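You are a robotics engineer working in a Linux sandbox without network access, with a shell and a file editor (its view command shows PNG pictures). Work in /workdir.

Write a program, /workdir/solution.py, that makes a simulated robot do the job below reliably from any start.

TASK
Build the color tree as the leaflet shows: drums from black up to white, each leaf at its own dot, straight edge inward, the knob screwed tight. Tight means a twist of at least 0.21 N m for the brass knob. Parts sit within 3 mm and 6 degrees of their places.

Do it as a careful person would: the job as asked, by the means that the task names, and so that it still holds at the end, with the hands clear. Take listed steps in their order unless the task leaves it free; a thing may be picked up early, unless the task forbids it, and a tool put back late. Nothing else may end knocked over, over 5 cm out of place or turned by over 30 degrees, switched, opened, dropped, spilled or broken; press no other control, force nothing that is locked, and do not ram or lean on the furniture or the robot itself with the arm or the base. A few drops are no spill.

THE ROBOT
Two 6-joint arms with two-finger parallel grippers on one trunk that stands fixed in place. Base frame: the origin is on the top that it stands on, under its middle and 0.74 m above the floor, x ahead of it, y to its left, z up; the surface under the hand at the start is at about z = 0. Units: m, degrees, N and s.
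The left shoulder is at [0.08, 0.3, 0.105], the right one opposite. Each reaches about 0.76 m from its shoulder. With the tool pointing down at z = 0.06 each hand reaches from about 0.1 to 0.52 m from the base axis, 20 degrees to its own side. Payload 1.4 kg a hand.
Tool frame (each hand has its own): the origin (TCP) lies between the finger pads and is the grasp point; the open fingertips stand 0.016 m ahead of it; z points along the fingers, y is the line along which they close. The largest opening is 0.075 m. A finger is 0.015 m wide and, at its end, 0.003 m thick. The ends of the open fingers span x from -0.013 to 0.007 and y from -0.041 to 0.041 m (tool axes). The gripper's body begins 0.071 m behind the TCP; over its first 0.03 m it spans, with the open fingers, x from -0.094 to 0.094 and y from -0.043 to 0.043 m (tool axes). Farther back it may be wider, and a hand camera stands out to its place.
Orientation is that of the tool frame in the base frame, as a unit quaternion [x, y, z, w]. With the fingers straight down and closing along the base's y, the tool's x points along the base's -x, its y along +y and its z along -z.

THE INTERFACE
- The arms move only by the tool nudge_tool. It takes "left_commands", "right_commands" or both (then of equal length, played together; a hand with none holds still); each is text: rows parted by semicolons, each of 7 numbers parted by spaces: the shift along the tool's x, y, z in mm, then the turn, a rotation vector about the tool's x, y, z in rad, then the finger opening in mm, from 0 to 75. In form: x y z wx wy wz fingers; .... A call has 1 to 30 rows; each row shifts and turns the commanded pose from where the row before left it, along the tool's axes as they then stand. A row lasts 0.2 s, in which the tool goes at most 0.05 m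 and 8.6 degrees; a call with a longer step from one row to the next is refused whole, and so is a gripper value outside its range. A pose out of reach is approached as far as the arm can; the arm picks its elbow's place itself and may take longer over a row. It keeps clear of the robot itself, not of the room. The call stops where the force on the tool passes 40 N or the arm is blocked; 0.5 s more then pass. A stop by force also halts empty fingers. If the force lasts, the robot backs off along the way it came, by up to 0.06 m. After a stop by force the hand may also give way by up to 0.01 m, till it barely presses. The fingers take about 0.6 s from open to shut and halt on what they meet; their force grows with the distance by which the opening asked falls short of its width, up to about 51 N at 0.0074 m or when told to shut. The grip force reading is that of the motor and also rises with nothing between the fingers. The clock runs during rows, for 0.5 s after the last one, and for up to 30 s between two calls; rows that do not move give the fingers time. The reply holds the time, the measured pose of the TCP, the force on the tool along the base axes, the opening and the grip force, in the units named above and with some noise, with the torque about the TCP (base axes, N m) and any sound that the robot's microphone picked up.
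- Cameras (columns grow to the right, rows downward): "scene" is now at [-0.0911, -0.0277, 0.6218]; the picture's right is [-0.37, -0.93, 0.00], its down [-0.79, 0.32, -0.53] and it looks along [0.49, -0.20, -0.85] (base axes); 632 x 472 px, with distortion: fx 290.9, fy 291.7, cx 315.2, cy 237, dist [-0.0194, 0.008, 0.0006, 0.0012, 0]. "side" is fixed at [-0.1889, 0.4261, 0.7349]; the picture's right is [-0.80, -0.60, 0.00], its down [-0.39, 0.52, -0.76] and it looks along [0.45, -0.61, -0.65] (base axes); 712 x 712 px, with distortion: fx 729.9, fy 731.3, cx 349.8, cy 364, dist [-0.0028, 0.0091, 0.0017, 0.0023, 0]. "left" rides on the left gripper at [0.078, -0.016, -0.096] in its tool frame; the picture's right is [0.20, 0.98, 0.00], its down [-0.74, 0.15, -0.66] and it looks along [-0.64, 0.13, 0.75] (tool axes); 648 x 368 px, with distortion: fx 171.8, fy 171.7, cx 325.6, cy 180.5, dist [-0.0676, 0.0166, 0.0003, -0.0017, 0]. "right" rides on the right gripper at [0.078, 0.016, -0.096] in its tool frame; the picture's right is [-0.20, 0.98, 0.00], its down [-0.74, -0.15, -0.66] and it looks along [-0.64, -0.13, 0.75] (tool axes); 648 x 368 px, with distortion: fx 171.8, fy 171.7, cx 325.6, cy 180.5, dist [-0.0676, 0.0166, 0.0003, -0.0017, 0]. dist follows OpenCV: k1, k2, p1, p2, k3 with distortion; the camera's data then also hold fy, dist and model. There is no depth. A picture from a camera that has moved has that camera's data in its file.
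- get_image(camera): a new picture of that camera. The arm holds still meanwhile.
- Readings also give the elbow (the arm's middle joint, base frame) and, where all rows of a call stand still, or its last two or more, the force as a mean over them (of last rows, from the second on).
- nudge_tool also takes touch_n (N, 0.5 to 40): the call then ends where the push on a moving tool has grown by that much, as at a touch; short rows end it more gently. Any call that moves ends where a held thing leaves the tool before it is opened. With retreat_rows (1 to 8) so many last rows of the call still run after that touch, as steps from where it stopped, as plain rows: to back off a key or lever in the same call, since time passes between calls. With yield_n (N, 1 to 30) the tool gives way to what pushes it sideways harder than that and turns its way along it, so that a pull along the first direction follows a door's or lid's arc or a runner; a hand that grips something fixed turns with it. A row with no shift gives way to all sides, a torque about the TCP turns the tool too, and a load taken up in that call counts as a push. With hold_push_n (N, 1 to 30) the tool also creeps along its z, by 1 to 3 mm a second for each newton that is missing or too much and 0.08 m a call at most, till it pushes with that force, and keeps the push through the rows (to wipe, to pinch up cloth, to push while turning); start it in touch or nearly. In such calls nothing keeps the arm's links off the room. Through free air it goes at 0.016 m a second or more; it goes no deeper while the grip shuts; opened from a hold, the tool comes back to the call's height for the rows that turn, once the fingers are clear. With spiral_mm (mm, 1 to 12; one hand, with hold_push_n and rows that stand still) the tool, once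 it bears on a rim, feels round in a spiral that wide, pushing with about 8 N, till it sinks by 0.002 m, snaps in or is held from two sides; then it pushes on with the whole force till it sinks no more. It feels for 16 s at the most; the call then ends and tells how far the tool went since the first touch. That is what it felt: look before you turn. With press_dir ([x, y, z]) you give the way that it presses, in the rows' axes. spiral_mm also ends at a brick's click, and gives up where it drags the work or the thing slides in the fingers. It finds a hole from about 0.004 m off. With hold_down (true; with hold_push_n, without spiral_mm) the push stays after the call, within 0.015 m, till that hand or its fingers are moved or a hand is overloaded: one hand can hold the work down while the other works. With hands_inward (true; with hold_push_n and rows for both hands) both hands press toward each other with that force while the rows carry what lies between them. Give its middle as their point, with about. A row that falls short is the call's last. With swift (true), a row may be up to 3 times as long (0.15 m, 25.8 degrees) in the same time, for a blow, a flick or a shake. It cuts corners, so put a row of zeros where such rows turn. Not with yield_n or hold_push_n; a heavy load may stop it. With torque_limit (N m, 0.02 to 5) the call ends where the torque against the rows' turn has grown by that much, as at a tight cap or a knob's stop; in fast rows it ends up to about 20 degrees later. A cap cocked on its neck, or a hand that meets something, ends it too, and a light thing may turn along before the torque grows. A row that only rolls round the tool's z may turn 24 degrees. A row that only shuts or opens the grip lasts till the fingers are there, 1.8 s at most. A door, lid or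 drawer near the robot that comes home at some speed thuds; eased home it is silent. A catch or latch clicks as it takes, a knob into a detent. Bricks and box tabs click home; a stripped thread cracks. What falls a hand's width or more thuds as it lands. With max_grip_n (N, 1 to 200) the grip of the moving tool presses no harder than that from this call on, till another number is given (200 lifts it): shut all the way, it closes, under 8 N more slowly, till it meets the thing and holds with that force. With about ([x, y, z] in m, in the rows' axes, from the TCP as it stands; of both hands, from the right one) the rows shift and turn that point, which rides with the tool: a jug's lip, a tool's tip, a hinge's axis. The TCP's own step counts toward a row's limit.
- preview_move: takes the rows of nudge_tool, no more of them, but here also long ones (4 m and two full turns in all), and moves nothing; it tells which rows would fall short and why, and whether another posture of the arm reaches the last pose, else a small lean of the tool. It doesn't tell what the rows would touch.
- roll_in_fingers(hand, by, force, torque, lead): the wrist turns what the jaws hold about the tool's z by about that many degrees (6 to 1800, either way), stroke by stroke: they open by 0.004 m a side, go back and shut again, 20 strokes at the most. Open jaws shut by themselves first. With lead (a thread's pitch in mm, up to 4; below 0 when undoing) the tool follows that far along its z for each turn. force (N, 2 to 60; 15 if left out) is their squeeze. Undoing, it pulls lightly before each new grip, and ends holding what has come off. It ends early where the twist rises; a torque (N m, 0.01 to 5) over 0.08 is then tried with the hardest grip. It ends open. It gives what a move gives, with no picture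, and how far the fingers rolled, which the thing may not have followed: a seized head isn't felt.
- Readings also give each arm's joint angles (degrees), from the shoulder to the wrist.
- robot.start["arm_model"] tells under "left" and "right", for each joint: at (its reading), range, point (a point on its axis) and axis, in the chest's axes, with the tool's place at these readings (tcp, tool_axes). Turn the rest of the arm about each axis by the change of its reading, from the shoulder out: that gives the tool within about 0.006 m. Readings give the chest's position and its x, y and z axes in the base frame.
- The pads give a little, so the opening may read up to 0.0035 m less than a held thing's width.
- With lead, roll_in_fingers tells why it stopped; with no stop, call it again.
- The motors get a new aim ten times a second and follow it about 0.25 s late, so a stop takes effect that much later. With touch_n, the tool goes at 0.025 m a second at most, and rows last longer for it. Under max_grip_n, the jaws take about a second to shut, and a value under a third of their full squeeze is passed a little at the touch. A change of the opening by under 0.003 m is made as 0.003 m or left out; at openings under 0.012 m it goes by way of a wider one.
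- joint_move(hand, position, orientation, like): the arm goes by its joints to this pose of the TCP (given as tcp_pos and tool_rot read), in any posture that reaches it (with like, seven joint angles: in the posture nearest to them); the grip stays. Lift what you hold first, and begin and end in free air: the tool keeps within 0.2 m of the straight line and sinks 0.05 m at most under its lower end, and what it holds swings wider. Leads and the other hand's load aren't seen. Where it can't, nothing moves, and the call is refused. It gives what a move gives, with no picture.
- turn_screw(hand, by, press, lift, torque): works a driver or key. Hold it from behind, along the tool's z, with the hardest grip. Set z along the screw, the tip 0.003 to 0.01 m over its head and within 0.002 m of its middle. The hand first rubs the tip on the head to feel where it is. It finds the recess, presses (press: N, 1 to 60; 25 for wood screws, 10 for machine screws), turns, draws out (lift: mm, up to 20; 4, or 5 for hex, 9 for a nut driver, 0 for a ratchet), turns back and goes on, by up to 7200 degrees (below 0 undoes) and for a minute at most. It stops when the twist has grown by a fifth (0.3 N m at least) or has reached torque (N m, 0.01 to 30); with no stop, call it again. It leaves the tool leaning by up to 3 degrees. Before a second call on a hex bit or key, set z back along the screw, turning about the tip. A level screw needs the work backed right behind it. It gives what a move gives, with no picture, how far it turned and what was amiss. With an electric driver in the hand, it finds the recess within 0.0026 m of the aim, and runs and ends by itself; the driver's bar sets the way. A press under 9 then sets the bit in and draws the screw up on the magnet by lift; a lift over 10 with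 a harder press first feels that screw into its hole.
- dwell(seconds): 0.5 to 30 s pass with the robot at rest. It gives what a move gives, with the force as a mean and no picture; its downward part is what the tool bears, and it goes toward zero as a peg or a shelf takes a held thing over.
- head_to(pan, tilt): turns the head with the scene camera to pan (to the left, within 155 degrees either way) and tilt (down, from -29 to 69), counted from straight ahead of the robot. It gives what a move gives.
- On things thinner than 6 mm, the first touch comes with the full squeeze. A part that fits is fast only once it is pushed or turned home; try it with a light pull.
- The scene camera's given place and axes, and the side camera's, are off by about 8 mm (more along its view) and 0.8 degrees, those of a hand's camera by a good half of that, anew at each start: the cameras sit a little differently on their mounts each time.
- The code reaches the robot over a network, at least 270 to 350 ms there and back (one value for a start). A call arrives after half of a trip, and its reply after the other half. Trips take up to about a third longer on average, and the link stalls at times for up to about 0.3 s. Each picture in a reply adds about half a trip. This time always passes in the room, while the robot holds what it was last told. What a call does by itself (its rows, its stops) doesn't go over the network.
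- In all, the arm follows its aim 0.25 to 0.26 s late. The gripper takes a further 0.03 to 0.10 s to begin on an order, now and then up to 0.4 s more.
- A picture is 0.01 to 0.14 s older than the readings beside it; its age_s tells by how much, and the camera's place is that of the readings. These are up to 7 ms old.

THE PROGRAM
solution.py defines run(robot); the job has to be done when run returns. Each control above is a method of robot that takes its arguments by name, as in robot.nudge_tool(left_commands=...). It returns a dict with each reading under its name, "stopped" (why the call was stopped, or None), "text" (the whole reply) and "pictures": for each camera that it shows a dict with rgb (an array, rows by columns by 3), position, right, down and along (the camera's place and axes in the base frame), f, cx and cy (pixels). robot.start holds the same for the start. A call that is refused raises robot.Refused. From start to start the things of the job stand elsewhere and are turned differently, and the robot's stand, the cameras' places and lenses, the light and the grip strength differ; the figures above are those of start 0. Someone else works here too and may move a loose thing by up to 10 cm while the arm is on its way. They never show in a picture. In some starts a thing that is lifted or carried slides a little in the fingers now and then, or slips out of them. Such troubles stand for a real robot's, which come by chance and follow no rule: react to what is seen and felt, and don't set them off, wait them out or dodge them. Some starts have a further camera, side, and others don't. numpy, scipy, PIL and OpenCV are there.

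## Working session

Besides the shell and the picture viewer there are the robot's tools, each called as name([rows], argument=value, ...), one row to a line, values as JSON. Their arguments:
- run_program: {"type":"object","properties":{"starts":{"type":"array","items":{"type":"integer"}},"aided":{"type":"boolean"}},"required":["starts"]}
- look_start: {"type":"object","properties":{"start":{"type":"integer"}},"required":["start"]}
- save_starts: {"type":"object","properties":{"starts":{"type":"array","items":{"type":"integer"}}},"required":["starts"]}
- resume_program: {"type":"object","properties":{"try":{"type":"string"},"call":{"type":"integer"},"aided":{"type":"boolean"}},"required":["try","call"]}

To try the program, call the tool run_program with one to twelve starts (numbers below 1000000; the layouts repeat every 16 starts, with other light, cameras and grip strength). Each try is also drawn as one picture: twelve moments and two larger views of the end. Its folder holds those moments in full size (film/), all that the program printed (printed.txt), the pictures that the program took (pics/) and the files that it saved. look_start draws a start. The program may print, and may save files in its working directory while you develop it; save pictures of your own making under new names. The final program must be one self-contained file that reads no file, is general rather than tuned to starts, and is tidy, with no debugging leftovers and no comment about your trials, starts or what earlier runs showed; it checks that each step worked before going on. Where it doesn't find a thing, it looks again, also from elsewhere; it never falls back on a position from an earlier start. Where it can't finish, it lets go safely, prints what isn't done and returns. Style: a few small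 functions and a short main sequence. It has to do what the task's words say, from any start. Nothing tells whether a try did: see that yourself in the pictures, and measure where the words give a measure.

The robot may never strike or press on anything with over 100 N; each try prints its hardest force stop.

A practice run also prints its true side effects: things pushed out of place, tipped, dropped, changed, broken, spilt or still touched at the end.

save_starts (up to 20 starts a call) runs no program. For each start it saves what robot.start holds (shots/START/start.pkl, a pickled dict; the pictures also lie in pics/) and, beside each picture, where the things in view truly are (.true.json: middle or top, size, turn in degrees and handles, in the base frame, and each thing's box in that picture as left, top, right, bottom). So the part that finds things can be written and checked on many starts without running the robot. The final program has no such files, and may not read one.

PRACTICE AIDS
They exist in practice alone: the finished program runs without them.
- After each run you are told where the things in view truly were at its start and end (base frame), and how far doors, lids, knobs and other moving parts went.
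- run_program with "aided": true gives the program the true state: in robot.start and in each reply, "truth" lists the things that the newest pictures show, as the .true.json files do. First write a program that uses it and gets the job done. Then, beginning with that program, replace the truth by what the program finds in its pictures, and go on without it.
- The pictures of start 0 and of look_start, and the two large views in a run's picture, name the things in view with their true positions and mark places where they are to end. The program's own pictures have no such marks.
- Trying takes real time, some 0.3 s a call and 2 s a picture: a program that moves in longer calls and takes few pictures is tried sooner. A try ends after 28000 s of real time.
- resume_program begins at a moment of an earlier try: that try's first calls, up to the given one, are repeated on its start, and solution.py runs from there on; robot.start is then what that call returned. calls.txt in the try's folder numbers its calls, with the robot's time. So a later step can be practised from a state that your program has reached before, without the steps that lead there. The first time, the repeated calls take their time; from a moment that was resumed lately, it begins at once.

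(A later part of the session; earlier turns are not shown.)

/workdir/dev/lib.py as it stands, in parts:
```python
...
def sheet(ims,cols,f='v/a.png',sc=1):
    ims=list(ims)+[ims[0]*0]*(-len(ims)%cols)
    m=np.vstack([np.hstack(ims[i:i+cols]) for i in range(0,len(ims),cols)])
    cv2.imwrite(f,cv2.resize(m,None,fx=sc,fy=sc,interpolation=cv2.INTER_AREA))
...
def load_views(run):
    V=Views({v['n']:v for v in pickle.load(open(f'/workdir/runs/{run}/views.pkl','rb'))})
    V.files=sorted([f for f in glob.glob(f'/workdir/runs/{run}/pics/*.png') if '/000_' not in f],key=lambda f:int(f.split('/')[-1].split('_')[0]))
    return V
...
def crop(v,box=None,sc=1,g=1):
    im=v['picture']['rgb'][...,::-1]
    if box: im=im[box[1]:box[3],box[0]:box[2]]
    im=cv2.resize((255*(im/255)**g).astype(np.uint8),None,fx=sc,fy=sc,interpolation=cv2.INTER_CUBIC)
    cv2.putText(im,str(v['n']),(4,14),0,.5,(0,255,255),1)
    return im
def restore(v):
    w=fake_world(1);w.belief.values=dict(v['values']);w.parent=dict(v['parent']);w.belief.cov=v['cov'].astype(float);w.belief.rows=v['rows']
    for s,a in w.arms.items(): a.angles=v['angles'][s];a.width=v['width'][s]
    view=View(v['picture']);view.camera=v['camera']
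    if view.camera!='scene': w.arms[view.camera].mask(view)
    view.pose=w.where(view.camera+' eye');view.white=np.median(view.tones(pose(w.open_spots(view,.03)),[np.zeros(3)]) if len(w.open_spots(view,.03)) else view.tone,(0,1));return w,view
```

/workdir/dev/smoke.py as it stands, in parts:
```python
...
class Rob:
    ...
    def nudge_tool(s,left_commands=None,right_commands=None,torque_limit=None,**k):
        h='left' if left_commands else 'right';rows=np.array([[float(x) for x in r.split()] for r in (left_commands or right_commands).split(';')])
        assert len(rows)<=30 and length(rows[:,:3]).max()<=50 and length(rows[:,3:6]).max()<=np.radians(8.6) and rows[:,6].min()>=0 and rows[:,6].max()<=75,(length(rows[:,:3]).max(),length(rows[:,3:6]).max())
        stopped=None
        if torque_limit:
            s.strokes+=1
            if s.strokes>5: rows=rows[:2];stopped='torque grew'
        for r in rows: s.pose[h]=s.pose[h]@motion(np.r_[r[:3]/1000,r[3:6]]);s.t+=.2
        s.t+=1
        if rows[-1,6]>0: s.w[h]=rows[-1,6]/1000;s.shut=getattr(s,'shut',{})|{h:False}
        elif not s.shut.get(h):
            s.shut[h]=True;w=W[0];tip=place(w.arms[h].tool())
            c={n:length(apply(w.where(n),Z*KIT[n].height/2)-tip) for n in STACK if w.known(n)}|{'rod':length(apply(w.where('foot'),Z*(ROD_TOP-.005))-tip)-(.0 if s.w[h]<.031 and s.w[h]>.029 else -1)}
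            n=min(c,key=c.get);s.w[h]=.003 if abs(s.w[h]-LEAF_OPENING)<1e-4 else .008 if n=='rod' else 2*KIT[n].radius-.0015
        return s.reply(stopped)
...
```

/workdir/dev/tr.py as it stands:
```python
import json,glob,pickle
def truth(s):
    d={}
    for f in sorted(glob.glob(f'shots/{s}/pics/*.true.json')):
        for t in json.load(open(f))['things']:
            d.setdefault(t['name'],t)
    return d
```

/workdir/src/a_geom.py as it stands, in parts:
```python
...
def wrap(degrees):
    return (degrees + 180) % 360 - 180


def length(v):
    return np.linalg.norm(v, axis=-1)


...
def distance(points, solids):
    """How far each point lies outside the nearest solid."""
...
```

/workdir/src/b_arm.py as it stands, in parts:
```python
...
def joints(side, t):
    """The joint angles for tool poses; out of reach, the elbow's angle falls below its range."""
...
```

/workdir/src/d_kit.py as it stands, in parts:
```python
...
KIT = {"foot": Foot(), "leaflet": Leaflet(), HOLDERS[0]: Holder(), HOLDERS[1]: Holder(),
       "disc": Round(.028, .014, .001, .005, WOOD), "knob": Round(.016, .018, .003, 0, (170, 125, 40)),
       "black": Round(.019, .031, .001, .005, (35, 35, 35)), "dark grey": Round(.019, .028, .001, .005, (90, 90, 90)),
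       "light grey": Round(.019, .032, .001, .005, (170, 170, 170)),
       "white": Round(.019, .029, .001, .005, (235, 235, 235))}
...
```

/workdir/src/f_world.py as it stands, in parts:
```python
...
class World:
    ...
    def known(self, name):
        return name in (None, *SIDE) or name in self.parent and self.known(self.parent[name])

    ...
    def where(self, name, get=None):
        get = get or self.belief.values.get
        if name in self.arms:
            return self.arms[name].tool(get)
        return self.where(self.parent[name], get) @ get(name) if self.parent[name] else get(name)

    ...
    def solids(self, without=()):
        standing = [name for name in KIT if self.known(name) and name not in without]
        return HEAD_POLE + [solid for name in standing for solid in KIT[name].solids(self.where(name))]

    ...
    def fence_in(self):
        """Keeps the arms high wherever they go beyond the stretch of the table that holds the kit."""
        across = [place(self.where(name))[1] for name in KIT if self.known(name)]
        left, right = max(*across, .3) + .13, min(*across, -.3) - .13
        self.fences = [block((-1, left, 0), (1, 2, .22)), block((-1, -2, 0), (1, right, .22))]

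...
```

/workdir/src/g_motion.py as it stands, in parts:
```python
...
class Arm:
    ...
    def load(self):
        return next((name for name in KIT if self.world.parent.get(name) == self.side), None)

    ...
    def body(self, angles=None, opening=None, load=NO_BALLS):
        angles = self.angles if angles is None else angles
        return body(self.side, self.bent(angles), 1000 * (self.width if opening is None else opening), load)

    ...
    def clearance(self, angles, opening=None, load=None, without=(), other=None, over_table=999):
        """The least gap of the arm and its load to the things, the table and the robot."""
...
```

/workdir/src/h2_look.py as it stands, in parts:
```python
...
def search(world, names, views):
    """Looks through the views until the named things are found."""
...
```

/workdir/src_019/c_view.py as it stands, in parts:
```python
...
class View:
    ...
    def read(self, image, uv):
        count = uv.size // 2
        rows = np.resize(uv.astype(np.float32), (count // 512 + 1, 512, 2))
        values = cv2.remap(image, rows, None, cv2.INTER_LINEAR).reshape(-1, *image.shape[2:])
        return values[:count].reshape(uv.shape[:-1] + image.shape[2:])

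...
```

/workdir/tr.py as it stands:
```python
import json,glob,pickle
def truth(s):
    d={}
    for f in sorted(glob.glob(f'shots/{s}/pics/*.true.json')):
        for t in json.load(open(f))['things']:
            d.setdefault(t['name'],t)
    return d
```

```bash
cd /workdir && for s in 67 70 65 69 77 78 79 76 72 66; do d=runs/023_start$s; echo $s $(stat -c %y $d/log.txt | cut -c9-19) $(tail -1 $d/log.txt) pics $(ls $d/pics/*.png | wc -l) first $(stat -c %y $(ls $d/pics/*.png | sed -n 6p) | cut -c9-19); done; for d in runs/019*; do echo $d $(stat -c %y $d/log.txt | cut -c9-19) $(tail -1 $d/log.txt) pics $(ls $d/pics/*.png | wc -l); done; stat -c %y src_019 ; df -h /workdir | tail -1
```

```text
67 01 21:13:56 [977s c377] cpu 53.155 pics 133 first 01 00:00:00
70 01 21:29:12 [1407s c567] cpu 76.677 pics 202 first 01 00:00:00
65 01 21:42:52 [1717s c684] cpu 75.754 pics 226 first 01 00:00:00
69 01 22:28:50 [2557s c993] cpu 111.046 pics 289 first 01 00:00:00
77 02 01:54:34 [5934s c1999] cpu 203.030 pics 440 first 01 00:00:00
78 01 21:55:49 [2035s c813] cpu 100.951 pics 269 first 01 00:00:00
79 01 22:07:01 [2203s c843] cpu 97.880 pics 253 first 01 00:00:00
76 01 22:31:06 [2503s c945] cpu 105.395 pics 278 first 01 00:00:00
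72 02 00:01:36 [3985s c1461] cpu 157.805 pics 370 first 01 00:00:00
66 01 23:49:26 [3702s c1313] cpu 147.518 pics 348 first 01 00:00:00
runs/019_start1 01 19:15:27 [978s c370] cpu 50.072 pics 133
runs/019_start10 01 19:27:25 [1508s c618] cpu 75.706 pics 210
runs/019_start14 01 19:50:58 [1979s c732] cpu 91.291 pics 224
runs/019_start15 01 19:17:02 [1077s c414] cpu 70.670 pics 142
runs/019_start2 01 19:50:39 [1894s c710] cpu 86.750 pics 216
runs/019_start3 01 18:52:24 [213s c95] cpu 18.515 pics 40
runs/019_start4 01 18:52:04 [202s c85] cpu 17.738 pics 36
runs/019_start5 01 18:49:26 [86s c28] cpu 16.639 pics 18
runs/019_start6 01 19:23:58 [1329s c525] cpu 69.041 pics 186
runs/019_start7 01 19:22:10 [1284s c494] cpu 65.746 pics 172
runs/019_start8 01 19:05:41 [635s c246] cpu 39.469 pics 91
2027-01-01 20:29:02.602627067 +0000
/dev/vda        252G  4.9G   77G   7% /
```

```bash
cd /workdir && for s in 76 77; do echo == $s; grep -E "twist|stroke [0-9]+ " runs/023_start$s/log.txt | cut -c1-200 | sed -n '43,70p'| paste - - | sed -E 's/\[[0-9]+s c[0-9]+\]//2' | cut -c1-230; done; python3 - <<'E'
import pickle
R=pickle.load(open('runs/023_start76/replies.pkl','rb'))
for r in R:
    if 755<r['n']<772: print(r['n'],r['F'],r['M'],[l for l in r['text'].split('\n') if not l.startswith(('left','right_','time_s','chest','head pan'))])
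E
```

```text
== 76
[1938s c744] twist True 89.108 160.000 [-0.8  0.2 -1.1  0.3 -0.   0.1]	 stroke 21 True 89.108 -0.064 0 [0.245, -0.19, 0.17, 33.0, 0]
[1960s c751] twist True 89.609 160.000 [-1.   0.9 -0.9  0.1  0.1  0. ]	 stroke 22 True 89.609 -0.126 0 [0.245, -0.19, 0.169, -57.0, 0]
[1981s c758] twist True 88.574 160.000 [-0.6  0.6 -0.4 -0.   0.1 -0.3]	 stroke 23 True 88.574 0.074 0 [0.245, -0.19, 0.169, -146.0, 0]
[2001s c764] twist True 88.416 160.000 [ 0.4  2.2 -0.2 -0.3 -0.   0.2]	 stroke 24 True 88.416 1.549 0 [0.243, -0.19, 0.169, -179.0, 0]
[2020s c770] twist True 86.785 160.000 [ 0.   5.   0.8 -1.1 -0.1  0.2]	 twist True 89.143 160.000 [-0.3  1.2 -0.2 -0.1  0.   0.1]
[2087s c800] twist True 86.727 160.000 [-0.5  2.  -0.1 -0.4  0.3  0.1]	 twist True 88.102 160.000 [ 0.3  0.9 -0.5 -0.   0.2 -0.1]
[2122s c816] stroke 0 True 88.102 3.492 1 [0.208, -0.191, 0.169, 127.0, 0]	 twist True 88.747 160.000 [ 0.2  0.7  0.8 -0.1 -0.   0.3]
[2144s c823] stroke 1 True 88.747 3.129 1 [0.205, -0.191, 0.169, 120.0, 0]	 twist True 88.942 160.000 [ 0.9  0.2  0.  -0.1  0.2  0. ]
[2166s c830] stroke 2 True 88.942 0.885 0 [0.204, -0.191, 0.169, 119.0, 0]	 twist True 87.258 160.000 [ 0.9  1.6  0.4 -0.2 -0.1  0.2]
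[2222s c851] twist True 77.105 160.000 [-0.4  0.1  0.6  0.1 -0.1 -0.1]	 stroke 0 True 77.105 3.513 1 [0.194, -0.193, 0.169, 109.0, 0]
[2244s c858] twist True 78.085 160.000 [ 0.3  1.6 -0.4  0.   0.2 -0.2]	 stroke 1 True 78.085 0.685 0 [0.193, -0.194, 0.169, 33.0, 0]
[2262s c864] twist True 77.618 160.000 [ 0.2 -0.1  0.6  0.2 -0.1 -0. ]	 stroke 2 True 77.618 2.296 0 [0.191, -0.195, 0.169, 31.0, 0]
[2284s c871] twist True 76.768 160.000 [-0.2 -0.7 -0.3  0.  -0.2 -0.1]	 stroke 3 True 76.768 0.202 0 [0.191, -0.195, 0.169, -7.0, 0]
[2306s c878] twist True 76.737 160.000 [ 0.2 -0.6  0.7 -0.1 -0.1 -0.1]	 stroke 4 True 76.737 -0.257 0 [0.191, -0.195, 0.169, -7.0, 0]
== 77
[2036s c762] twist True 89.330 160.000 [0.5 0.7 0.5 0.1 0.1 0. ]	 stroke 21 True 89.330 0.112 0 [0.178, -0.068, 0.17, 93.0, 0]
[2055s c768] twist True 89.007 160.000 [ 0.2  0.7 -0.   0.1  0.2  0. ]	 stroke 22 True 89.007 0.048 0 [0.178, -0.068, 0.17, 3.0, 0]
[2074s c774] twist True 88.699 160.000 [-0.2 -0.2  0.7  0.2 -0.1  0.1]	 stroke 23 True 88.699 -0.095 0 [0.178, -0.068, 0.169, -86.0, 0]
[2093s c780] twist True 88.326 160.000 [-0.6  0.2 -0.2  0.  -0.2 -0.1]	 stroke 24 True 88.326 0.031 0 [0.178, -0.068, 0.169, -176.0, 0]
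[2113s c786] twist True 88.303 160.000 [ 0.8  0.7  0.8 -0.2 -0.1  0.1]	 stroke 25 True 88.303 0.370 0 [0.177, -0.068, 0.169, 149.0, 0]
[2131s c792] twist True 88.869 160.000 [ 0.7  0.5 -0.1 -0.1  0.1  0. ]	 stroke 26 True 88.869 -0.026 0 [0.177, -0.068, 0.169, 148.0, 0]
[2150s c798] twist True 88.852 160.000 [-1.  -0.1 -0.3  0.1 -0.1 -0.3]	 stroke 27 True 88.852 0.048 0 [0.177, -0.068, 0.169, 148.0, 0]
[2169s c804] twist True 87.960 160.000 [-0.6  0.3  0.1 -0.1 -0.2 -0. ]	 stroke 28 True 87.960 0.548 0 [0.177, -0.068, 0.169, 147.0, 0]
[2188s c810] twist True 88.732 160.000 [ 0.9  0.1  0.4 -0.1  0.2  0.1]	 stroke 29 True 88.732 0.026 0 [0.177, -0.068, 0.169, 147.0, 0]
[2206s c816] twist True 88.844 160.000 [-0.   0.2 -0.2  0.2 -0.1 -0.1]	 stroke 30 True 88.844 0.071 0 [0.177, -0.068, 0.169, 146.0, 0]
[2224s c822] twist True 89.109 160.000 [ 1.3  0.5 -0.1 -0.1 -0.   0.2]	 stroke 31 True 89.109 0.166 0 [0.177, -0.069, 0.169, 145.0, 0]
[2243s c828] twist True 88.287 160.000 [-0.7 -0.2 -0.2  0.3 -0.2 -0.1]	 stroke 32 True 88.287 0.709 0 [0.176, -0.069, 0.169, 144.0, 0]
[2262s c834] twist True 87.993 160.000 [-0.6  1.  -0.1 -0.3 -0.1 -0.2]	 stroke 33 True 87.993 0.131 0 [0.176, -0.069, 0.169, 144.0, 0]
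[2282s c840] twist True 88.191 160.000 [-0.9 -0.2  0.5  0.1 -0.3  0.1]	 stroke 34 True 88.191 0.069 0 [0.176, -0.069, 0.169, 143.0, 0]
756 [1.5, 0.2, -0.2] [0.04, 0.01, -0.04] ["right joints allow a turn about the tool's z of: [70.0, -190.0]"]
757 [0.0, 0.9, 0.1] [-0.03, -0.03, -0.05] ["right joints allow a turn about the tool's z of: [70.0, -190.0]"]
758 [0.9, 0.9, 0.0] [0.0, 0.03, 0.02] ["right joints allow a turn about the tool's z of: [190.0, -60.0]"]
760 [-0.3, 1.3, 1.8] [-0.11, -0.07, 0.05] ["right joints allow a turn about the tool's z of: [190.0, -60.0]"]
761 [1.4, -3.1, 0.7] [0.27, -0.04, 0.3] ["right joints allow a turn about the tool's z of: [70.0, -190.0]"]
762 [1.2, -0.8, -0.6] [0.09, -0.02, 0.01] ["right joints allow a turn about the tool's z of: [70.0, -190.0]"]
763 [-0.7, -0.6, 0.8] [0.01, -0.03, -0.01] ["right joints allow a turn about the tool's z of: [70.0, -190.0]"]
764 [-0.4, 0.1, 0.3] [-0.02, 0.02, 0.0] ["right joints allow a turn about the tool's z of: [190.0, -60.0]"]
766 [-0.5, 0.3, 0.1] [-0.01, -0.28, -0.05] ["right joints allow a turn about the tool's z of: [190.0, -60.0]"]
767 [-0.4, -2.0, 4.6] [0.17, 0.0, 0.42] ["right joints allow a turn about the tool's z of: [70.0, -190.0]"]
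768 [0.5, 1.4, 1.4] [0.01, 0.01, 0.04] ["right joints allow a turn about the tool's z of: [70.0, -180.0]"]
769 [-0.4, 0.5, -0.2] [0.01, 0.02, -0.04] ["right joints allow a turn about the tool's z of: [70.0, -180.0]"]
770 [-1.1, -0.8, 0.0] [0.04, 0.0, 0.01] ["right joints allow a turn about the tool's z of: [190.0, -60.0]"]
```

```bash
cd /workdir && cat > dev/t40.py <<'E'
from lib import *
import re
for s in sys.argv[1:]:
    L=open(f'runs/{s}/log.txt').read().split('\n');R={r['n']:r for r in pickle.load(open(f'runs/{s}/replies.pkl','rb'))}
    tw=[int(re.match(r'\[\d+s c(\d+)',l)[1]) for l in L if '] twist' in l]
    V=pickle.load(open(f'runs/{s}/views.pkl','rb'))
    out=[];kn=[(int(re.match(r'\[\d+s c(\d+)',l)[1]),l) for l in L if re.search(r'\] stroke \d',l)];prev=None
    for c in tw[:34]:
        r=R[c-3];lag=np.degrees(Rotation.from_matrix(r['read'][:3,:3]@r['aim'][:3,:3].T).as_rotvec()[2])
        k=[l for n,l in kn if n==c+1];y=eval(k[0][k[0].rindex('['):])[3] if k and k[0].endswith(']') else None
        d='?' if y is None or prev is None else f'{wrap(prev-y):.0f}';prev=y
        g=re.search(r['side']+r'_grip_force: ([\d.]+)',r['text'])[1]
        out.append(f"{r['M'][2]:.2f}/{lag:.1f}/{d}"+('S' if 'stopped in' in r['text'] or 'torque grew' in r['text'] else ''))
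    print(s,'grip',g,' '.join(out))
E
python3 dev/t40.py 023_start{65,69,77,78,79,76,72,66} | cut -c1-700
```

```text
023_start65 grip 57.5 0.02/1.1/? 0.00/1.1/88 -0.06/87.1/2S 0.04/0.6/88 0.06/1.0/89 -0.04/87.5/2S 0.00/1.2/88 0.12/0.9/89 -0.03/85.5/4S 0.01/1.1/88 0.05/1.2/88 0.03/0.8/89 0.03/0.8/90 0.01/85.6/4S -0.01/86.8/2S
023_start69 grip 59.0 0.04/1.1/? 0.04/0.9/88 0.06/0.5/87 0.05/0.7/88 0.02/1.2/86 0.00/0.7/88 0.04/1.0/89 0.01/1.0/90 0.03/0.9/89 0.07/1.4/89 0.09/1.1/89 0.05/1.0/90 0.05/0.9/90 0.06/1.0/89 0.06/1.3/90 0.06/1.4/90 0.06/0.7/91 0.04/0.8/90 0.06/1.2/90 0.05/1.0/90 0.06/1.0/91 0.09/0.9/89 0.06/1.6/90 0.07/1.2/89 0.21/1.6/38 0.25/1.8/2 0.46/3.4/7 0.50/3.4/0 0.28/1.5/48 0.36/2.2/0 0.32/2.1/83 0.53/3.0/1 0.43/2.5/1 0.84/5.4/?
023_start77 grip 50.0 -0.01/0.9/? 0.04/1.1/89 0.01/0.9/89 0.02/0.7/89 0.00/0.6/88 -0.01/1.2/88 0.03/0.9/87 0.04/0.6/88 0.02/0.7/89 0.05/0.8/88 0.00/84.6/5S 0.07/1.0/87 0.05/1.0/89 0.05/1.2/88 0.02/0.8/90 0.04/1.0/89 0.00/0.7/90 -0.01/0.9/90 0.03/0.8/90 0.03/0.7/90 0.06/0.9/90 0.04/0.6/90 0.04/0.9/90 0.06/1.2/89 0.10/1.6/90 0.18/1.6/35 0.20/1.1/1 0.19/1.1/0 0.19/2.0/1 0.15/1.2/0 0.15/1.1/1 0.13/0.8/1 0.23/1.6/1 0.25/1.9/0
023_start78 grip 59.3 0.08/1.3/? 0.06/1.6/87 0.07/0.8/? 0.01/1.3/? 0.00/0.6/? 0.01/1.1/? 0.03/1.2/? 0.12/1.3/? -0.05/86.7/?S 0.01/1.5/88 0.02/0.7/90 -0.02/84.3/6S 0.02/0.7/88 0.05/0.9/88 0.01/0.7/91 0.02/1.2/89 0.00/81.6/8S -0.02/1.1/88 0.03/0.6/88 -0.01/85.3/5S -0.03/86.5/3S
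023_start79 grip 52.9 0.08/1.0/? 0.11/1.3/89 0.03/0.9/90 0.04/1.3/90 0.08/0.8/90 0.07/1.4/90 0.02/87.5/3S 0.02/1.6/88 0.06/1.3/90 -0.05/85.8/4S 0.01/1.2/88 0.05/0.6/90 0.04/84.7/5S 0.01/0.9/87 0.04/1.0/89 -0.04/85.8/4S 0.03/0.4/88 -0.05/79.9/10S -0.01/0.9/88 0.01/0.9/88 0.05/0.7/87 0.00/1.1/86 0.01/85.8/4S -0.04/83.9/5S
023_start76 grip 49.5 0.06/1.0/? -0.02/0.6/89 0.04/0.9/88 0.06/1.0/89 -0.02/0.8/88 0.01/0.4/87 0.05/1.3/88 0.04/1.2/88 0.07/0.9/90 0.02/0.7/90 0.03/0.5/91 0.03/0.9/89 0.03/0.7/90 0.02/1.0/90 0.04/1.2/89 0.01/0.9/90 0.09/1.0/90 0.01/0.7/91 0.12/0.8/89 -0.02/0.6/90 0.05/0.9/90 0.06/0.8/91 0.06/0.3/90 0.09/1.4/89 0.30/1.5/33 0.42/3.2/? 0.18/0.8/? 0.59/3.2/? 0.36/1.8/? 0.13/1.2/7 0.10/1.0/1 0.44/2.7/? 0.57/2.8/? 0.15/1.8/76
023_start72 grip 52.1 0.05/1.0/? 0.06/0.5/89 0.05/0.4/90 -0.01/0.8/89 0.01/0.8/90 0.04/1.1/89 -0.03/0.4/87 -0.01/1.1/86 0.04/0.7/87 0.00/0.8/89 0.02/1.1/89 0.02/1.2/88 0.05/0.6/91 0.07/1.0/89 0.04/1.1/91 -0.01/0.5/89 0.08/1.0/90 0.01/0.8/90 0.05/0.7/91 0.02/1.0/89 0.08/0.8/90 0.06/0.9/90 0.05/1.3/89 0.11/1.5/90 0.17/1.3/34 0.17/1.3/0 0.10/0.9/2 0.09/0.9/0 0.10/1.2/2 0.20/1.7/0 0.21/1.7/1 0.26/2.0/1 0.28/2.0/1 0.23/2.0/1
023_start66 grip 55.2 0.08/1.4/? 0.03/1.6/86 0.03/1.5/85 0.05/1.9/86 0.06/1.6/88 0.05/1.2/89 0.07/1.4/90 0.06/1.5/89 0.06/1.2/90 0.04/1.4/90 0.06/1.3/91 0.04/1.4/89 0.07/1.0/91 0.06/1.6/90 0.09/1.4/90 0.05/1.6/89 0.07/1.2/91 0.07/1.8/89 0.07/1.8/89 0.04/1.4/89 0.09/1.7/89 0.12/2.1/88 0.04/1.9/89 0.09/2.4/87 0.60/4.3/61 0.66/3.8/3 0.30/2.7/16 0.28/2.6/0 0.32/2.7/1 0.55/3.7/? 0.23/3.3/? 0.71/3.7/0 0.69/3.9/0 0.55/4.2/0
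```

```bash
cd /workdir
cat > dev/t41.py <<'E'
from lib import *
import re
for s in sys.argv[1:]:
    L=open(f'runs/{s}/log.txt').read().split('\n');R={r['n']:r for r in pickle.load(open(f'runs/{s}/replies.pkl','rb'))}
    V=pickle.load(open(f'runs/{s}/views.pkl','rb'))
    rel=[(v['n'],v['truth']['brass knob'][3]-v['truth']['color tree foot'][3],v['truth']['brass knob'][2]) for v in V if 'brass knob' in v['truth'] and 'color tree foot' in v['truth'] and v['parent'].get('knob')=='foot']
    a=np.array([r[1] for r in rel]);tot=np.cumsum(-wrap(np.diff(a)))
    print(s,rel[0],tot[20:].astype(int).tolist()[:16],tot[-1],rel[-1])
    tw=[int(re.match(r'\[\d+s c(\d+)',l)[1]) for l in L if '] twist' in l]
    g=lambda r,k:re.search(r['side']+'_'+k+r': ([\d.]+)',r['text'])[1]
    print('   ',' '.join(f"{float(g(R[c-4],'gripper_width'))*1000:.1f}>{float(g(R[c-3],'gripper_width'))*1000:.1f}({R[c-3]['M'][2]:.2f},{R[c-3]['F'][2]:.0f})" for c in tw[20:36]))
E
python3 dev/t41.py 023_start{69,77,76,72,66} | cut -c1-500
```

```text
023_start69 (211, 145.0, 0.176) [1692, 1782, 1873, 1962, 2052, 2141, 2179, 2179, 2180, 2180, 2228, 2228, 2311, 2311, 2311, 2311] 2320.0 (285, -15.0, 0.169)
    30.4>30.4(0.06,0) 30.4>30.4(0.09,-0) 30.4>30.4(0.06,-0) 30.4>30.4(0.07,1) 30.4>30.6(0.21,0) 30.4>30.8(0.25,1) 30.4>31.0(0.46,0) 31.0>31.0(0.50,-1) 31.0>30.2(0.28,0) 30.4>30.2(0.36,0) 30.4>30.4(0.32,1) 30.6>30.2(0.53,-0) 30.8>30.2(0.43,1) 30.4>30.2(0.84,-0) 30.6>30.1(0.61,-0) 30.4>30.1(0.57,-0)
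023_start77 (207, 333.0, 0.176) [1602, 1692, 1782, 1872, 1962, 2051, 2141, 2176, 2177, 2177, 2177, 2177, 2178, 2179, 2179, 2179] 2313.0 (436, -180.0, 0.169)
    30.4>30.4(0.06,1) 30.4>30.4(0.04,1) 30.4>30.4(0.04,-0) 30.4>30.4(0.06,0) 30.7>30.4(0.10,2) 30.4>30.2(0.18,0) 30.7>30.2(0.20,-0) 30.7>30.2(0.19,-0) 30.7>30.4(0.19,1) 30.7>30.4(0.15,0) 30.7>30.4(0.15,2) 30.7>30.4(0.13,-1) 30.7>30.7(0.23,0) 30.7>30.7(0.25,1) 30.7>30.7(0.29,0) 30.7>30.7(0.28,-1)
023_start76 (208, -319.0, 0.176) [1695, 1785, 1875, 1966, 2056, 2145, 2177, 2178, 2177, 2177, 2177, 2177, 2199, 2199, 2199, 2199] 2317.0 (274, -116.0, 0.169)
    30.4>30.4(0.05,1) 30.4>30.4(0.06,1) 30.4>30.4(0.06,0) 30.4>30.4(0.09,2) 30.4>30.4(0.30,1) 30.4>30.4(0.42,5) 30.8>30.8(0.18,-1) 30.8>30.0(0.59,0) 30.4>30.0(0.36,1) 30.4>30.4(0.13,3) 30.8>30.8(0.10,1) 30.8>30.8(0.44,2) 30.8>30.4(0.57,0) 30.8>31.2(0.15,0) 30.4>30.8(0.45,1) 30.4>30.8(0.69,-0)
023_start72 (224, -76.0, 0.176) [1693, 1782, 1872, 1962, 2051, 2141, 2174, 2174, 2175, 2174, 2175, 2175, 2176, 2175, 2176, 2177] 2310.0 (366, 134.0, 0.169)
    30.4>30.4(0.08,1) 30.4>30.4(0.06,-1) 30.4>30.4(0.05,-0) 30.4>30.4(0.11,1) 30.6>30.3(0.17,-1) 30.4>30.3(0.17,0) 30.4>30.4(0.10,0) 30.4>30.4(0.09,2) 30.4>30.6(0.10,0) 30.4>30.8(0.20,-0) 30.4>30.8(0.21,-0) 30.4>30.9(0.26,-0) 30.6>30.9(0.28,1) 30.8>30.9(0.23,-0) 30.8>30.9(0.30,-0) 30.8>30.9(0.39,2)
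023_start66 (215, 215.0, 0.176) [1689, 1778, 1867, 1955, 2044, 2131, 2192, 2194, 2195, 2195, 2195, 2196, 2196, 2196, 2196, 2196] 2335.0 (344, 40.0, 0.169)
    30.7>30.6(0.09,2) 30.8>30.7(0.12,0) 30.8>30.9(0.04,1) 30.9>30.9(0.09,1) 30.9>30.7(0.60,0) 30.9>30.4(0.66,-0) 30.9>30.7(0.30,0) 30.7>30.7(0.28,0) 30.6>30.8(0.32,-0) 30.6>30.8(0.55,0) 30.9>30.6(0.23,0) 30.6>30.3(0.71,-1) 30.6>30.3(0.69,0) 30.6>30.6(0.55,0) 30.6>30.3(0.69,-0) 30.6>30.2(0.66,-1)
```

```bash
cd /workdir && grep -v '  ? ' runs/023_start78/printed.txt | head -20 | cut -c1-250; grep -n -m3 '  ? ' runs/023_start78/log.txt | cut -c1-200; python3 - <<'E'
import pickle
R=pickle.load(open('runs/023_start78/replies.pkl','rb'))
k=0
for r in R:
    t=[l for l in r['text'].split('\n') if l and not l.startswith(('left','right','time_s','chest','head pan'))]
    if t and 'torque grew' not in str(t) and k<4: k+=1;print(r['n'],r['F'],r['M'],t)
E
```

```text
[191s c66] aside dark grey ('left', -53, np.int64(-25))
[521s c205]   ! left [] stopped in row 3 (left hand): the force on the tool passed its limit a
[525s c207] TROUBLE the left hand is held up
[1270s c506] retake pink 2.315
[1432s c575] TROUBLE the orange leaf missed its slot
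[1564s c633] tighten left 25 14.144 -90.000
[1633s c656] TROUBLE the foot is not where it was
[1638s c660] tighten left 25 13.834 -90.000
[1667s c671] TROUBLE the foot is not where it was
[1672s c675] tighten left 25 13.884 -90.000
[1701s c686] TROUBLE the foot is not where it was
[1705s c690] tighten left 25 13.926 -90.000
[1735s c701] TROUBLE the foot is not where it was
[1739s c705] tighten left 25 13.942 -90.000
[1788s c722] TROUBLE the foot is not where it was
[1792s c726] tighten left 20 13.967 -90.000
[2028s c809] tight 12 False 3.542 0.084 160.304
[2035s c813] believed ye0.4 gr0.5 te0.5 bl0.9 pu0.6 pi2.5 re0.5 or0.8 retakes 1
[2035s c813] true ye0.2 gr0.4 te0.5 bl0.6 pu0.2 pi0.4 re0.2 or0.4 [0.042, 0.071, 0.101, 0.132, 0.153, 0.171]
The colour tree is built.
371:[521s c205]   ?  [268. -30. 130.]
376:[525s c207]   ?  [ 249. -100.  120.]
379:[527s c208]   ?  [ 249. -100.  120.]
205 [-0.7, 0.6, 0.9] [0.05, -0.02, 0.02] ['stops so far: 1, the hardest at 42 N', 'stopped in row 3 (left hand): the force on the tool passed its limit at 42 N (the readings are from after the stop); the commanded pose is now the measured one']
207 [1.2, 2.8, -0.7] [-0.23, 0.05, -0.08] ['stops so far: 1, the hardest at 42 N']
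208 [1.0, 1.7, -0.7] [-0.23, 0.1, -0.08] ['stops so far: 1, the hardest at 42 N']
209 [-0.9, 0.4, -1.2] [-0.02, 0.03, 0.03] ['stops so far: 1, the hardest at 42 N']
```

```bash
cd /workdir && sed -n '345,384p' runs/023_start78/log.txt | grep -v '  ? ' | cut -c1-210; grep -A14 '\[1633s' runs/023_start78/log.txt | grep -v '  ? '| head -24 | cut -c1-200
```

```text
[486s c189]   fit #118 70 r teal 0.50/65  inn [-0.3 -0.6 -0.6 -0.  -0.1  0.4]  vs truth [-0.3 -2.4  0.3] [-0.5  0.9  0.3] tilt 1
[486s c189]   fit #119 70 r pink 0.41/73  inn [-0.9 -0.1 -0.6  0.2 -0.  -0.1]  vs truth [-1.4 -1.3  0.1] [-0.   0.9  0. ] tilt 1
[486s c189]   fit #120 70 r orange 0.53/73  inn [-0.4 -0.  -0.2  0.1  0.   0.1]  vs truth [-0.5 -1.2  0.4] [-0.4  1.1 -0.1] tilt 1
[486s c189] expect first holder 0.468
[490s c190]      right at [ 332. -177.  127.] err [-0.1  0.2 -0.7] 0.3 F [ 0.1  0.3 -0.2] M [0.01, -0.02, 0.01] w 0.028 0.100
[490s c191]   fit #121 71 r first holder 0.37/33  inn [-0.3 -0.2 -0.4 -0.1  0.1  0. ] 
[490s c191]   fit #122 71 r teal 0.50/65  inn [-0.2 -0.4 -0.9 -0.  -0.1  0.1]  vs truth [-0.4 -2.3 -0.1] [-0.5  0.9  0. ] tilt 1
[490s c191]   fit #123 71 r pink 0.38/73  inn [-0.3  0.2 -1.4  0.2  0.  -0.1]  vs truth [-1.1 -1.1 -0.7] [ 0.   1.  -0.1] tilt 1
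[490s c191]   fit #124 71 r orange 0.50/73  inn [-0.5  0.   0.1  0.1  0.   0. ]  vs truth [-0.8 -1.1  0.7] [-0.4  1.1 -0.2] tilt 1
[490s c191] expect first holder 0.448
[490s c191] grip teal [-0.2  0.4 -0.1 -0.1 -0.   0.1]
[492s c192]      right at [ 332. -177.  127.] err [ 0.1 -0.1 -0.2] 0.1 F [0.6 0.4 0. ] M [0.0, -0.01, 0.01] w 0.003 58.600
[494s c193]      right at [ 332. -178.  160.] err [-0.2 -0.7 -1.8] 0.0 F [-0.1  0.3 -0.7] M [0.0, -0.03, -0.01] w 0.003 58.900
[496s c194]      right at [ 283. -166.  175.] err [-0.3 -0.3 -4.4] 1.0 F [ 1.1 -1.1 -1.9] M [0.03, -0.03, 0.03] w 0.003 59.200
[496s c194] meeting 132 1.000 0.012
[502s c195]      right at [ 230. -123.  159.] err [-0.6 -1.  -0.5] 0.4 F [0.1 0.4 0.9] M [-0.01, -0.01, 0.01] w 0.003 59.100
[502s c196]   fit #125 72 s teal 0.58/67  inn [-0.6 -0.7  1.8 -0.2  0.2  0.1]  vs truth [-2.7 -6.8  5.5] [-0.1  6.7 -0. ] tilt 7
[502s c197]   fit #126 73 r teal 0.53/50  inn [ 0.1  0.3 -0.1  0.2 -0.   0.1]  vs truth [-3.6 -6.   5.1] [ 0.2  6.8 -0.1] tilt 7
[510s c198]      left at [241. -16. 174.] err [ 7.2  0.3 20.9] 3.8 F [-0.4  2.6  7.9] M [1.29, -0.37, 0.07] w 0.028 0.100
[511s c199]      left at [241. -16. 174.] err [ 6.7 -0.5 19.7] 3.5 F [-2.5  1.4  9. ] M [1.38, -0.41, 0.25] w 0.028 0.000
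[511s c200]   fit #127 74 l teal 0.43/60  inn [-1.   0.5  2.3 -0.1  0.1 -0.2]  vs truth [-4.  -7.1  7.4] [-0.1  6.8 -0.3] tilt 7
[515s c201]      left at [250. -18. 168.] err [-20.6  13.4  10.5] 8.1 F [-2.9  1.5 17. ] M [2.48, -0.51, 0.57] w 0.028 0.100
[515s c202]   fit #128 75 l teal 0.42/60  inn [-0.3 -2.8 -0.8 -0.2  0.4 -0.3]  vs truth [-1.  -8.1  4.9] [-0.2  7.1 -0.4] tilt 7
[519s c203]      left at [266. -31. 143.] err [12.4 44.9 14.9] 15.3 F [-0.8 13.8 30.1] M [4.69, -0.6, 0.38] w 0.028 0.100
[519s c204]   fit #129 76 l teal 0.38/56  inn [-0.1  2.7  0.   0.4  0.2 -0. ]  vs truth [-5.4 -6.   4.8] [ 0.4  7.  -0.3] tilt 7
[521s c205]      left at [268. -30. 130.] err [26.1 68.6 17.7] 18.8 F [-0.7  0.6  0.9] M [0.05, -0.02, 0.02] w 0.028 0.000
[521s c205]   ! left [] stopped in row 3 (left hand): the force on the tool passed its limit a
[521s c206]   fit #130 77 l teal 0.37/53  inn [ 0.2 -2.4  1.2  0.1  0.  -0.2]  vs truth [-1.1 -7.5  6. ] [ 0.2  6.9 -0.4] tilt 7
[521s c206] grip teal [ 20.6  -4.4 -70.3  -8.6  13.   -9.3]
[525s c207]      left at [ 249. -100.  120.] err [ 5.7 -0.8  7.1] 1.0 F [ 1.2  2.8 -0.7] M [-0.23, 0.05, -0.08] w 0.028 0.000
[525s c207] TROUBLE the left hand is held up
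[527s c208]      left at [ 249. -100.  120.] err [ 6.  -0.9  7.1] 1.0 F [ 1.   1.7 -0.7] M [-0.23, 0.1, -0.08] w 0.043 0.000
[529s c209]      left at [266. -66. 147.] err [ 0.4 -6.2  2.7] 1.3 F [-0.9  0.4 -1.2] M [-0.02, 0.03, 0.03] w 0.043 0.100
[529s c209] next teal left 0
[535s c210]      left at [234. 369. 372.] err [ 4.5  7.1 -9.5] 2.6 F [-0.2 -0.9  0.7] M [-0.01, 0.03, 0.03] w 0.043 0.100
[1633s c655]      left at [299. 156. 184.] err [-1.3  0.8  0.2] 0.3 F [0.  0.3 0. ] M [0.02, -0.01, -0.02] w 0.045 0.100
[1633s c655] twist True 89.177 165.005 [ 0.9  1.  -0.6 -0.2  0.2  0.1]
[1633s c656]   fit #534 226 l foot 0.21/17  inn [  0.1   0.5   0.1   0.   -0.  -12.6]  vs truth [ 0.1  0.6 -0.5] [  0.    0.  -12.2] tilt 0
[1633s c656]   fit #535 226 l knob 0.34/48  inn [ 0.5  0.6 -0.2 -0.1  0.   0.3]  vs truth [ 1.   0.2 -1.2]  tilt 0
[1633s c656]   fit #536 226 l yellow 0.05/25 BAD inn [ 0.   0.2  0.1 -0.  -0.   0.1]  vs truth [-3.1 -3.3 -0.6] [  0.4   0.9 -11.8] tilt 1
[1633s c656]   fit 226 l green 0.00/0
[1633s c656]   fit 226 l teal 0.00/0
[1633s c656]   fit #537 226 l blue 0.00/19 BAD inn [-0. -0.  0.  0. -0. -0.]  vs truth [ 4.8  1.4 -1.1] [ -0.   -0.6 -12. ] tilt 1
[1633s c656]   fit #538 226 l purple 0.06/54 BAD inn [ 0.3  0.1 -0.   0.   0.1  0.1]  vs truth [ 2.8  4.6 -1.1] [ -0.2  -0.7 -11.7] tilt 1
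[1633s c656]   fit #539 226 l pink 0.05/41 BAD inn [-0.3 -0.1  0.1 -2.5 -2.5  0.3]  vs truth [-1.   5.8  0.1] [ -2.7  -2.3 -11.6] tilt 1
[1633s c656]   fit #540 226 l red 0.10/37 BAD inn [ 1.2  0.5  0.2 -0.2  0.4 -0.2]  vs truth [-4.2  1.6 -0.6] [ -0.3   0.1 -12.1] tilt 1
[1633s c656]   fit #541 226 l orange 0.02/36 BAD inn [-0.  -0.2  0.   0.  -0.1 -0.1]  vs truth [-5.4 -1.1 -0.6] [  0.7  -0.4 -12. ] tilt 0
[1633s c656] expect foot 0.111
[1633s c656] TROUBLE the foot is not where it was
[1636s c657]      left at [299. 155. 185.] err [-0.4  0.   0.1] 0.2 F [-1.1  1.1 -1.3] M [0.0, 0.01, 0.03] w 0.060 0.000
[1638s c658]      left at [278. 150. 229.] err [-0.1  0.2 -0.5] 0.6 F [-1.1  1.7 -1.4] M [-0.01, -0.02, -0.01] w 0.060 0.200
[1638s c659]   find foot -0.10 next -9.00 [463.  166.5   0. ] -71.000
[1638s c660]   find foot 0.13 next -9.00 [305.1 148.3   0. ] -26.000
[1638s c660]   fit #542 228 s foot 0.40/38  inn [-4.7  3.6 -0.1 -0.  -0.   0.5]  vs truth [-0.5 -1.5 -0.6] [-0.  -0.  -0.1] tilt 0
[1638s c660] tighten left 25 13.834 -90.000
[1641s c661]      right at [ 231. -365.  380.] err [ 1.4 -3.  -1.3] 1.0 F [-0.3 -0.7 -0.1] M [-0.02, -0.01, -0.01] w 0.020 0.000
[1644s c662]      left at [300. 153. 215.] err [ 0.6 -0.5  0.4] 0.2 F [ 0.5 -0.1 -0.1] M [0.04, -0.05, 0.01] w 0.045 0.100
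[1644s c663]   fit 229 l foot 0.00/0
[1644s c663]   fit #543 229 l knob 0.30/48  inn [-1.3  2.2 -0.3 -0.1  0.   0.5]  vs truth [-0.2  0.6 -1.4]  tilt 0
```

```bash
cd /workdir && cat > dev/t42.py <<'E'
from lib import *
V=load_views('023_start78');R={r['n']:r for r in pickle.load(open('runs/023_start78/replies.pkl','rb'))}
w,view=restore(V[74]);a=w.arms['left'];w.fence_in()
for c in (198,199,201,203):
  for k in ('aim','read'):
    q=joints('left',R[c][k]);cen,rad=a.body(q,.028)
    best=[]
    for n in KIT:
        if w.known(n) and n!='teal':
            g=distance(cen,KIT[n].solids(w.where(n)))-rad;best.append((round(g.min()*1000),n,int(g.argmin()),(cen[g.argmin()]*1000).round()))
    print(c,k,q.round(),sorted(best)[:2],a.clearance(q,.028,None,['teal'])*1000)
sheet([crop(V[72],(100,60,450,330),2)],1)
E
python3 dev/t42.py | cut -c1-250
```

```text
198 aim [ 44.  -1. 110.  42.  38. -56.] [(-13, 'blue', 21, array([265., 104., 138.])), (23, 'white', 21, array([265., 104., 138.]))] -12.572998661473207
198 read [ 43.  -3. 108.  42.  39. -55.] [(-3, 'blue', 21, array([271., 104., 157.])), (21, 'white', 21, array([271., 104., 157.]))] -2.6821636468036014
199 aim [ 43.  -1. 111.  41.  37. -56.] [(-13, 'blue', 21, array([266., 105., 138.])), (22, 'white', 21, array([266., 105., 138.]))] -12.713898816995384
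199 read [ 43.  -3. 109.  41.  39. -55.] [(-3, 'blue', 21, array([271., 105., 157.])), (20, 'white', 21, array([271., 105., 157.]))] -3.0088418871058074
201 aim [ 41.   7. 101.  45.  36. -59.] [(25, 'blue', 21, array([303.,  88., 140.])), (26, 'white', 21, array([303.,  88., 140.]))] 24.599308344546632
201 read [ 41.   5. 100.  52.  36. -54.] [(0, 'blue', 21, array([276., 104., 157.])), (18, 'white', 21, array([276., 104., 157.]))] -0.36488949354171807
203 aim [ 48.  10. 106.  29.  40. -49.] [(38, 'pink', 34, array([287., -55., 157.])), (45, 'blue', 21, array([286.,  44., 110.]))] 19.600455637923844
203 read [ 46.   5. 103.  41.  51. -45.] [(2, 'blue', 21, array([275.,  94., 149.])), (23, 'white', 21, array([275.,  94., 149.]))] 1.876609339749702
```

```bash
cd /workdir && cat > dev/t43.py <<'E'
from lib import *
import re,collections
for d in sorted(glob.glob(f'runs/{sys.argv[1]}_*')):
    L=open(f'{d}/log.txt').read().split('\n');R=pickle.load(open(f'{d}/replies.pkl','rb'))
    notes=[(int(m[1]),m[2]) for l in L if (m:=re.match(r'\[\d+s c(\d+)\] ([a-zA-Z]+)',l))]
    out=[]
    for r in R:
        F,M=length(np.array(r['F'])),length(np.array(r['M']))
        if F>6 or M>.6:
            nxt=[w for n,w in notes if n>=r['n']][:1]
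            if nxt and nxt[0] not in('lift','swung','twist'): out.append(f"c{r['n']}:{nxt[0]}({F:.0f},{M:.1f})")
    print(d[-2:],len(out),' '.join(out)[:520])
E
python3 dev/t43.py 023
```

```text
65 0 
66 1 c255:down(6,0.1)
67 0 
69 1 c513:down(6,0.0)
70 0 
72 0 
76 0 
77 0 
78 4 c198:grip(8,1.3) c199:grip(9,1.5) c201:grip(17,2.6) c203:grip(33,4.7)
79 0 
```

```bash
cd /workdir && for s in 67 70 65 69 77 78 79 76 72 66; do grep -B7 'missed its slot' runs/023_start$s/log.txt | grep -E "over|corner|slid|upright|down" >/dev/null; python3 - <<E
import re
L=open('runs/023_start$s/log.txt').read().split('\n')
for i,l in enumerate(L):
    if 'missed its slot' in l:
        b=[x for x in L[:i] if re.search(r'\] (over|corner|slid|upright|down) ',x)][-5:]
        print($s,b[0][:14],' | '.join(re.sub(r'\s+',' ',x.split('] ',1)[1]) for x in b))
E
done | cut -c1-330; grep -h "\] set " runs/023_start*/log.txt | sed -E 's/ +/ /g' | awk '{ if ($5>1.6) print }' | cut -c1-140 | head -30
```

```text
69 [1235s c509] o over pink [-1.3 1.2 18.9 0.2 8. -0.1] | corner pink [-1.3 0. 11.3 0. 7.7 0.2] | slid pink [ 2.9 -1.2 10.6 -0.1 7.8 0.2] | upright pink [ 5.6 -2.1 13.8 -0.2 -0.4 0.5] | down pink [-1.3 -5.4 12.7 -1.5 1. -0.1]
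69 [1268s c524] o over pink [-2.1 -2. 20.7 -0.5 8.2 0.1] | corner pink [-0.2 1.2 8. 0.1 7.6 0. ] | slid pink [ 2.6 -0.4 9.4 -0.3 7.8 -0.2] | upright pink [ 2.8 -3.3 14. -0.4 -0.2 0.3] | down pink [-2.8 -5.2 12.6 -1.8 1.2 -0.3]
78 [1414s c569] o over orange [-1.8 -0.1 20.4 -0.2 8. -0. ] | corner orange [-0.9 -0.2 10.8 0.1 7.5 -0.2] | slid orange [ 3.7 1.2 11.2 0.2 7.8 -0.2] | upright orange [ 5.9 1.3 11.4 0.4 -0.4 -0.2] | down orange [ 0.9 2.4 10.4 0.9 0.9 0.3]
76 [1243s c495] o over red [-1.6 1.9 15.8 0.4 7.9 -0. ] | corner red [ 0.6 0.1 10.4 -0.1 7.5 0.2] | slid red [ 2. -0.3 11.4 -0.3 7.9 -0.5] | upright red [ 3.3 -0.5 13. -0.1 -0.2 0.3] | down red [-1.6 -3. 12.3 -1. 1.3 -0.2]
66 [642s c251] ov over blue [-1.3 -0.6 21.9 -0. 7.9 -0.1] | corner blue [-1.1 -0.2 10.1 -0.1 7.6 0. ] | slid blue [ 3.2 -0.4 12.8 -0.1 8. -0.1] | upright blue [ 6. 1.8 12.4 0.3 -0.3 -0.2] | down blue [ 3.2 2.6 11.6 1. 0.6 -0. ]
66 [922s c363] ov over yellow [-2.1 -0.2 19. -0. 8. 0.1] | corner yellow [-0.2 -0.6 7.7 -0.2 7.6 -0.3] | slid yellow [ 2.3 1.1 9.2 0.2 7.8 -0.3] | upright yellow [ 5.2 1.2 12.5 0.1 -0.4 -0.7] | down yellow [ 1.7 2.9 11.2 0.9 0.5 -0.4]
[1286s c519] set red 3.102 [-0.1 -0. -0.1 -0. -2.5 0.3] true [-0.1 0.1 -0. -0. ] tilt 1
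[802s c317] set purple 1.678 [-0.3 -0. -1. -1.4 0.1 0.1] true [ 0.1 0.6 -0. 0. ] tilt 1
[971s c390] set yellow 1.639 [-0.1 -0.1 -0.7 -1.3 0.7 -0. ] true [ 0.3 -0.4 -0. 0. ] tilt 1
[1119s c448] set red 4.878 [-0. -0. 1.5 -0.2 -4.1 0.2] true [ 0.1 -0.5 -0. 0. ] tilt 1
[695s c284] set green 3.391 [-0.1 0. -0.3 -0.2 -2.8 0.2] true [-0.7 0.1 -0. 0. ] tilt 1
[884s c365] set purple 1.620 [ 0. -0. -0.5 -1.5 0.2 -0.2] true [-0.7 1.7 -0. -0. ] tilt 1
```

```bash
cd /workdir && cat dev/t36.py | head -30; python3 dev/t36.py 023 | tail -14 | cut -c1-260; cat > dev/t44.py <<'E'
from lib import *
import re
rows=[]
for d in sorted(glob.glob(f'runs/{sys.argv[1]}_*')):
    cur={}
    for l in open(f'{d}/log.txt'):
        m=re.match(r'\[\d+s c(\d+)\] (over|corner|slid|upright|down|eased) (\w+) \[(.*)\]',l)
        if m:
            cur[m[2]]=[float(x) for x in m[4].split()]
            if m[2]=='down': rows.append((d[-2:],m[3],dict(cur)));cur={}
for k in ('over','corner','slid','upright','down'):
  for ok in (True,False):
    a=np.array([r[2][k][:3] for r in rows if k in r[2] and (r[2]['down'][2]<5)==ok])
    if len(a): print(k,ok,len(a),'mean',a.mean(0),'sd',a.std(0),'min',a.min(0),'max',a.max(0))
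E
python3 dev/t44.py 023
```

```text
from lib import *
import re
# leaf-in-hand error along leaf axes relative to the foot at the last look before insertion
for f in sorted(glob.glob(f'runs/{sys.argv[1]}*/views.pkl')):
    V=pickle.load(open(f,'rb'));last={}
    for v in V:
        for h in HUES:
            if v['parent'].get(h)==v['camera'] and 'foot' in v['where'] and NAMES[h] in v['truth'] and NAMES['foot'] in v['truth']:
                rel=inv(v['where']['foot']@seat(h))@v['where'][h]
                if length(place(rel))<.04: last[h]=v
    s=''
    for h,v in last.items():
        F=true_pose('foot',v['truth'][NAMES['foot']]);F[2,3]=0
        mid=np.array([KIT[h].widths.max()/2,0,LEAF_HEIGHT/2])
        b=apply(inv(v['where']['foot']@seat(h))@v['where'][h],mid);t=apply(inv(F@seat(h)),np.array(v['truth'][NAMES[h]][:3]))
        s+=f' {h[:2]}{((t-b)*1000).round().astype(int)}'
    print(f.split('/')[1][4:],s)
start65  gr[-1  1  1] bl[1 0 2] te[1 0 1] pu[ 0 -1  0] ye[1 0 1] or[1 1 1] pi[1 1 0] re[3 0 0]
start66  gr[-1  0  0] te[ 2 -1  1] bl[2 0 0] pu[-2  0  0] ye[1 0 1] re[ 1  0 -1] or[-1  0  2] pi[2 1 1]
start67  gr[1 1 1] bl[ 1  0 -1] te[ 0  0 -2] ye[ 0 -1  1]
start69  bl[0 2 1] te[-3 -1  0] gr[0 1 2] pu[-1  0  1] ye[0 1 0] re[-1  1  1] or[-2  1  1] pi[-2  2 -1]
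start70  gr[0 0 1] bl[0 1 0] te[-1  3  1] pu[0 0 1] ye[-1  0  0] re[-3 -1  0] pi[ 1  0 -1] or[-2  0  1]
start72  te[1 1 1] bl[0 0 1] gr[ 2 -1  0] pu[1 1 2] ye[0 1 2] or[0 0 1] pi[-1  0 -1] re[ 4  0 -2]
start76  gr[ 1 -1  1] te[1 2 1] bl[ 1  1 -2] ye[-1  1 -1] pu[0 1 1] pi[ 0  0 -1] re[1 1 0] or[0 1 0]
start77  gr[1 0 1] te[0 1 1] bl[ 1  0 -1] pu[ 1  0 -1] ye[-2  0  1] or[2 0 2] re[ 1  0 -1] pi[0 1 1]
start78  bl[2 0 1] te[-3  2  0] gr[ 4 -2  1] ye[ 0 -1  0] pu[ 1 -1  0] pi[2 2 0] re[1 1 1] or[-2  0  1]
start79  bl[ 2 -1  2] te[1 0 2] gr[1 0 2] ye[1 0 2] pu[2 0 2] re[1 2 0] or[0 1 2] pi[-1  0  0]
over True 81 mean [-1.92 -0.07 19.86] sd [0.7  0.94 0.93] min [-3.7 -3.1 17.2] max [-0.   1.6 22.1]
over False 6 mean [-1.7   0.03 19.45] sd [0.33 1.26 1.93] min [-2.1 -2.  15.8] max [-1.3  1.9 21.9]
corner True 81 mean [-0.6   0.07  9.02] sd [0.81 0.58 1.09] min [-2.3 -1.1  6.3] max [ 1.3  1.5 11.6]
corner False 6 mean [-0.52  0.05  9.72] sd [0.65 0.56 1.37] min [-1.3 -0.6  7.7] max [ 0.6  1.2 11.3]
slid True 81 mean [ 1.8   0.01 10.46] sd [1.1  0.81 1.46] min [-1.2 -1.7  6.5] max [ 4.3  2.8 12.7]
slid False 6 mean [ 2.78  0.   10.77] sd [0.56 0.87 1.23] min [ 2.  -1.2  9.2] max [ 3.7  1.2 12.8]
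upright True 81 mean [2.1  0.12 8.77] sd [1.54 0.72 2.6 ] min [-1.4 -1.5  1.5] max [ 6.4  2.3 12.9]
upright False 6 mean [ 4.8  -0.27 12.85] sd [1.27 1.89 0.88] min [ 2.8 -3.3 11.4] max [ 6.   1.8 14. ]
down True 81 mean [ 1.05  0.26 -1.06] sd [1.45 0.8  1.14] min [-2.  -1.6 -3.1] max [4.4 2.2 2.8]
down False 6 mean [ 0.02 -0.95 11.8 ] sd [2.08 3.67 0.82] min [-2.8 -5.4 10.4] max [ 3.2  2.9 12.7]
```

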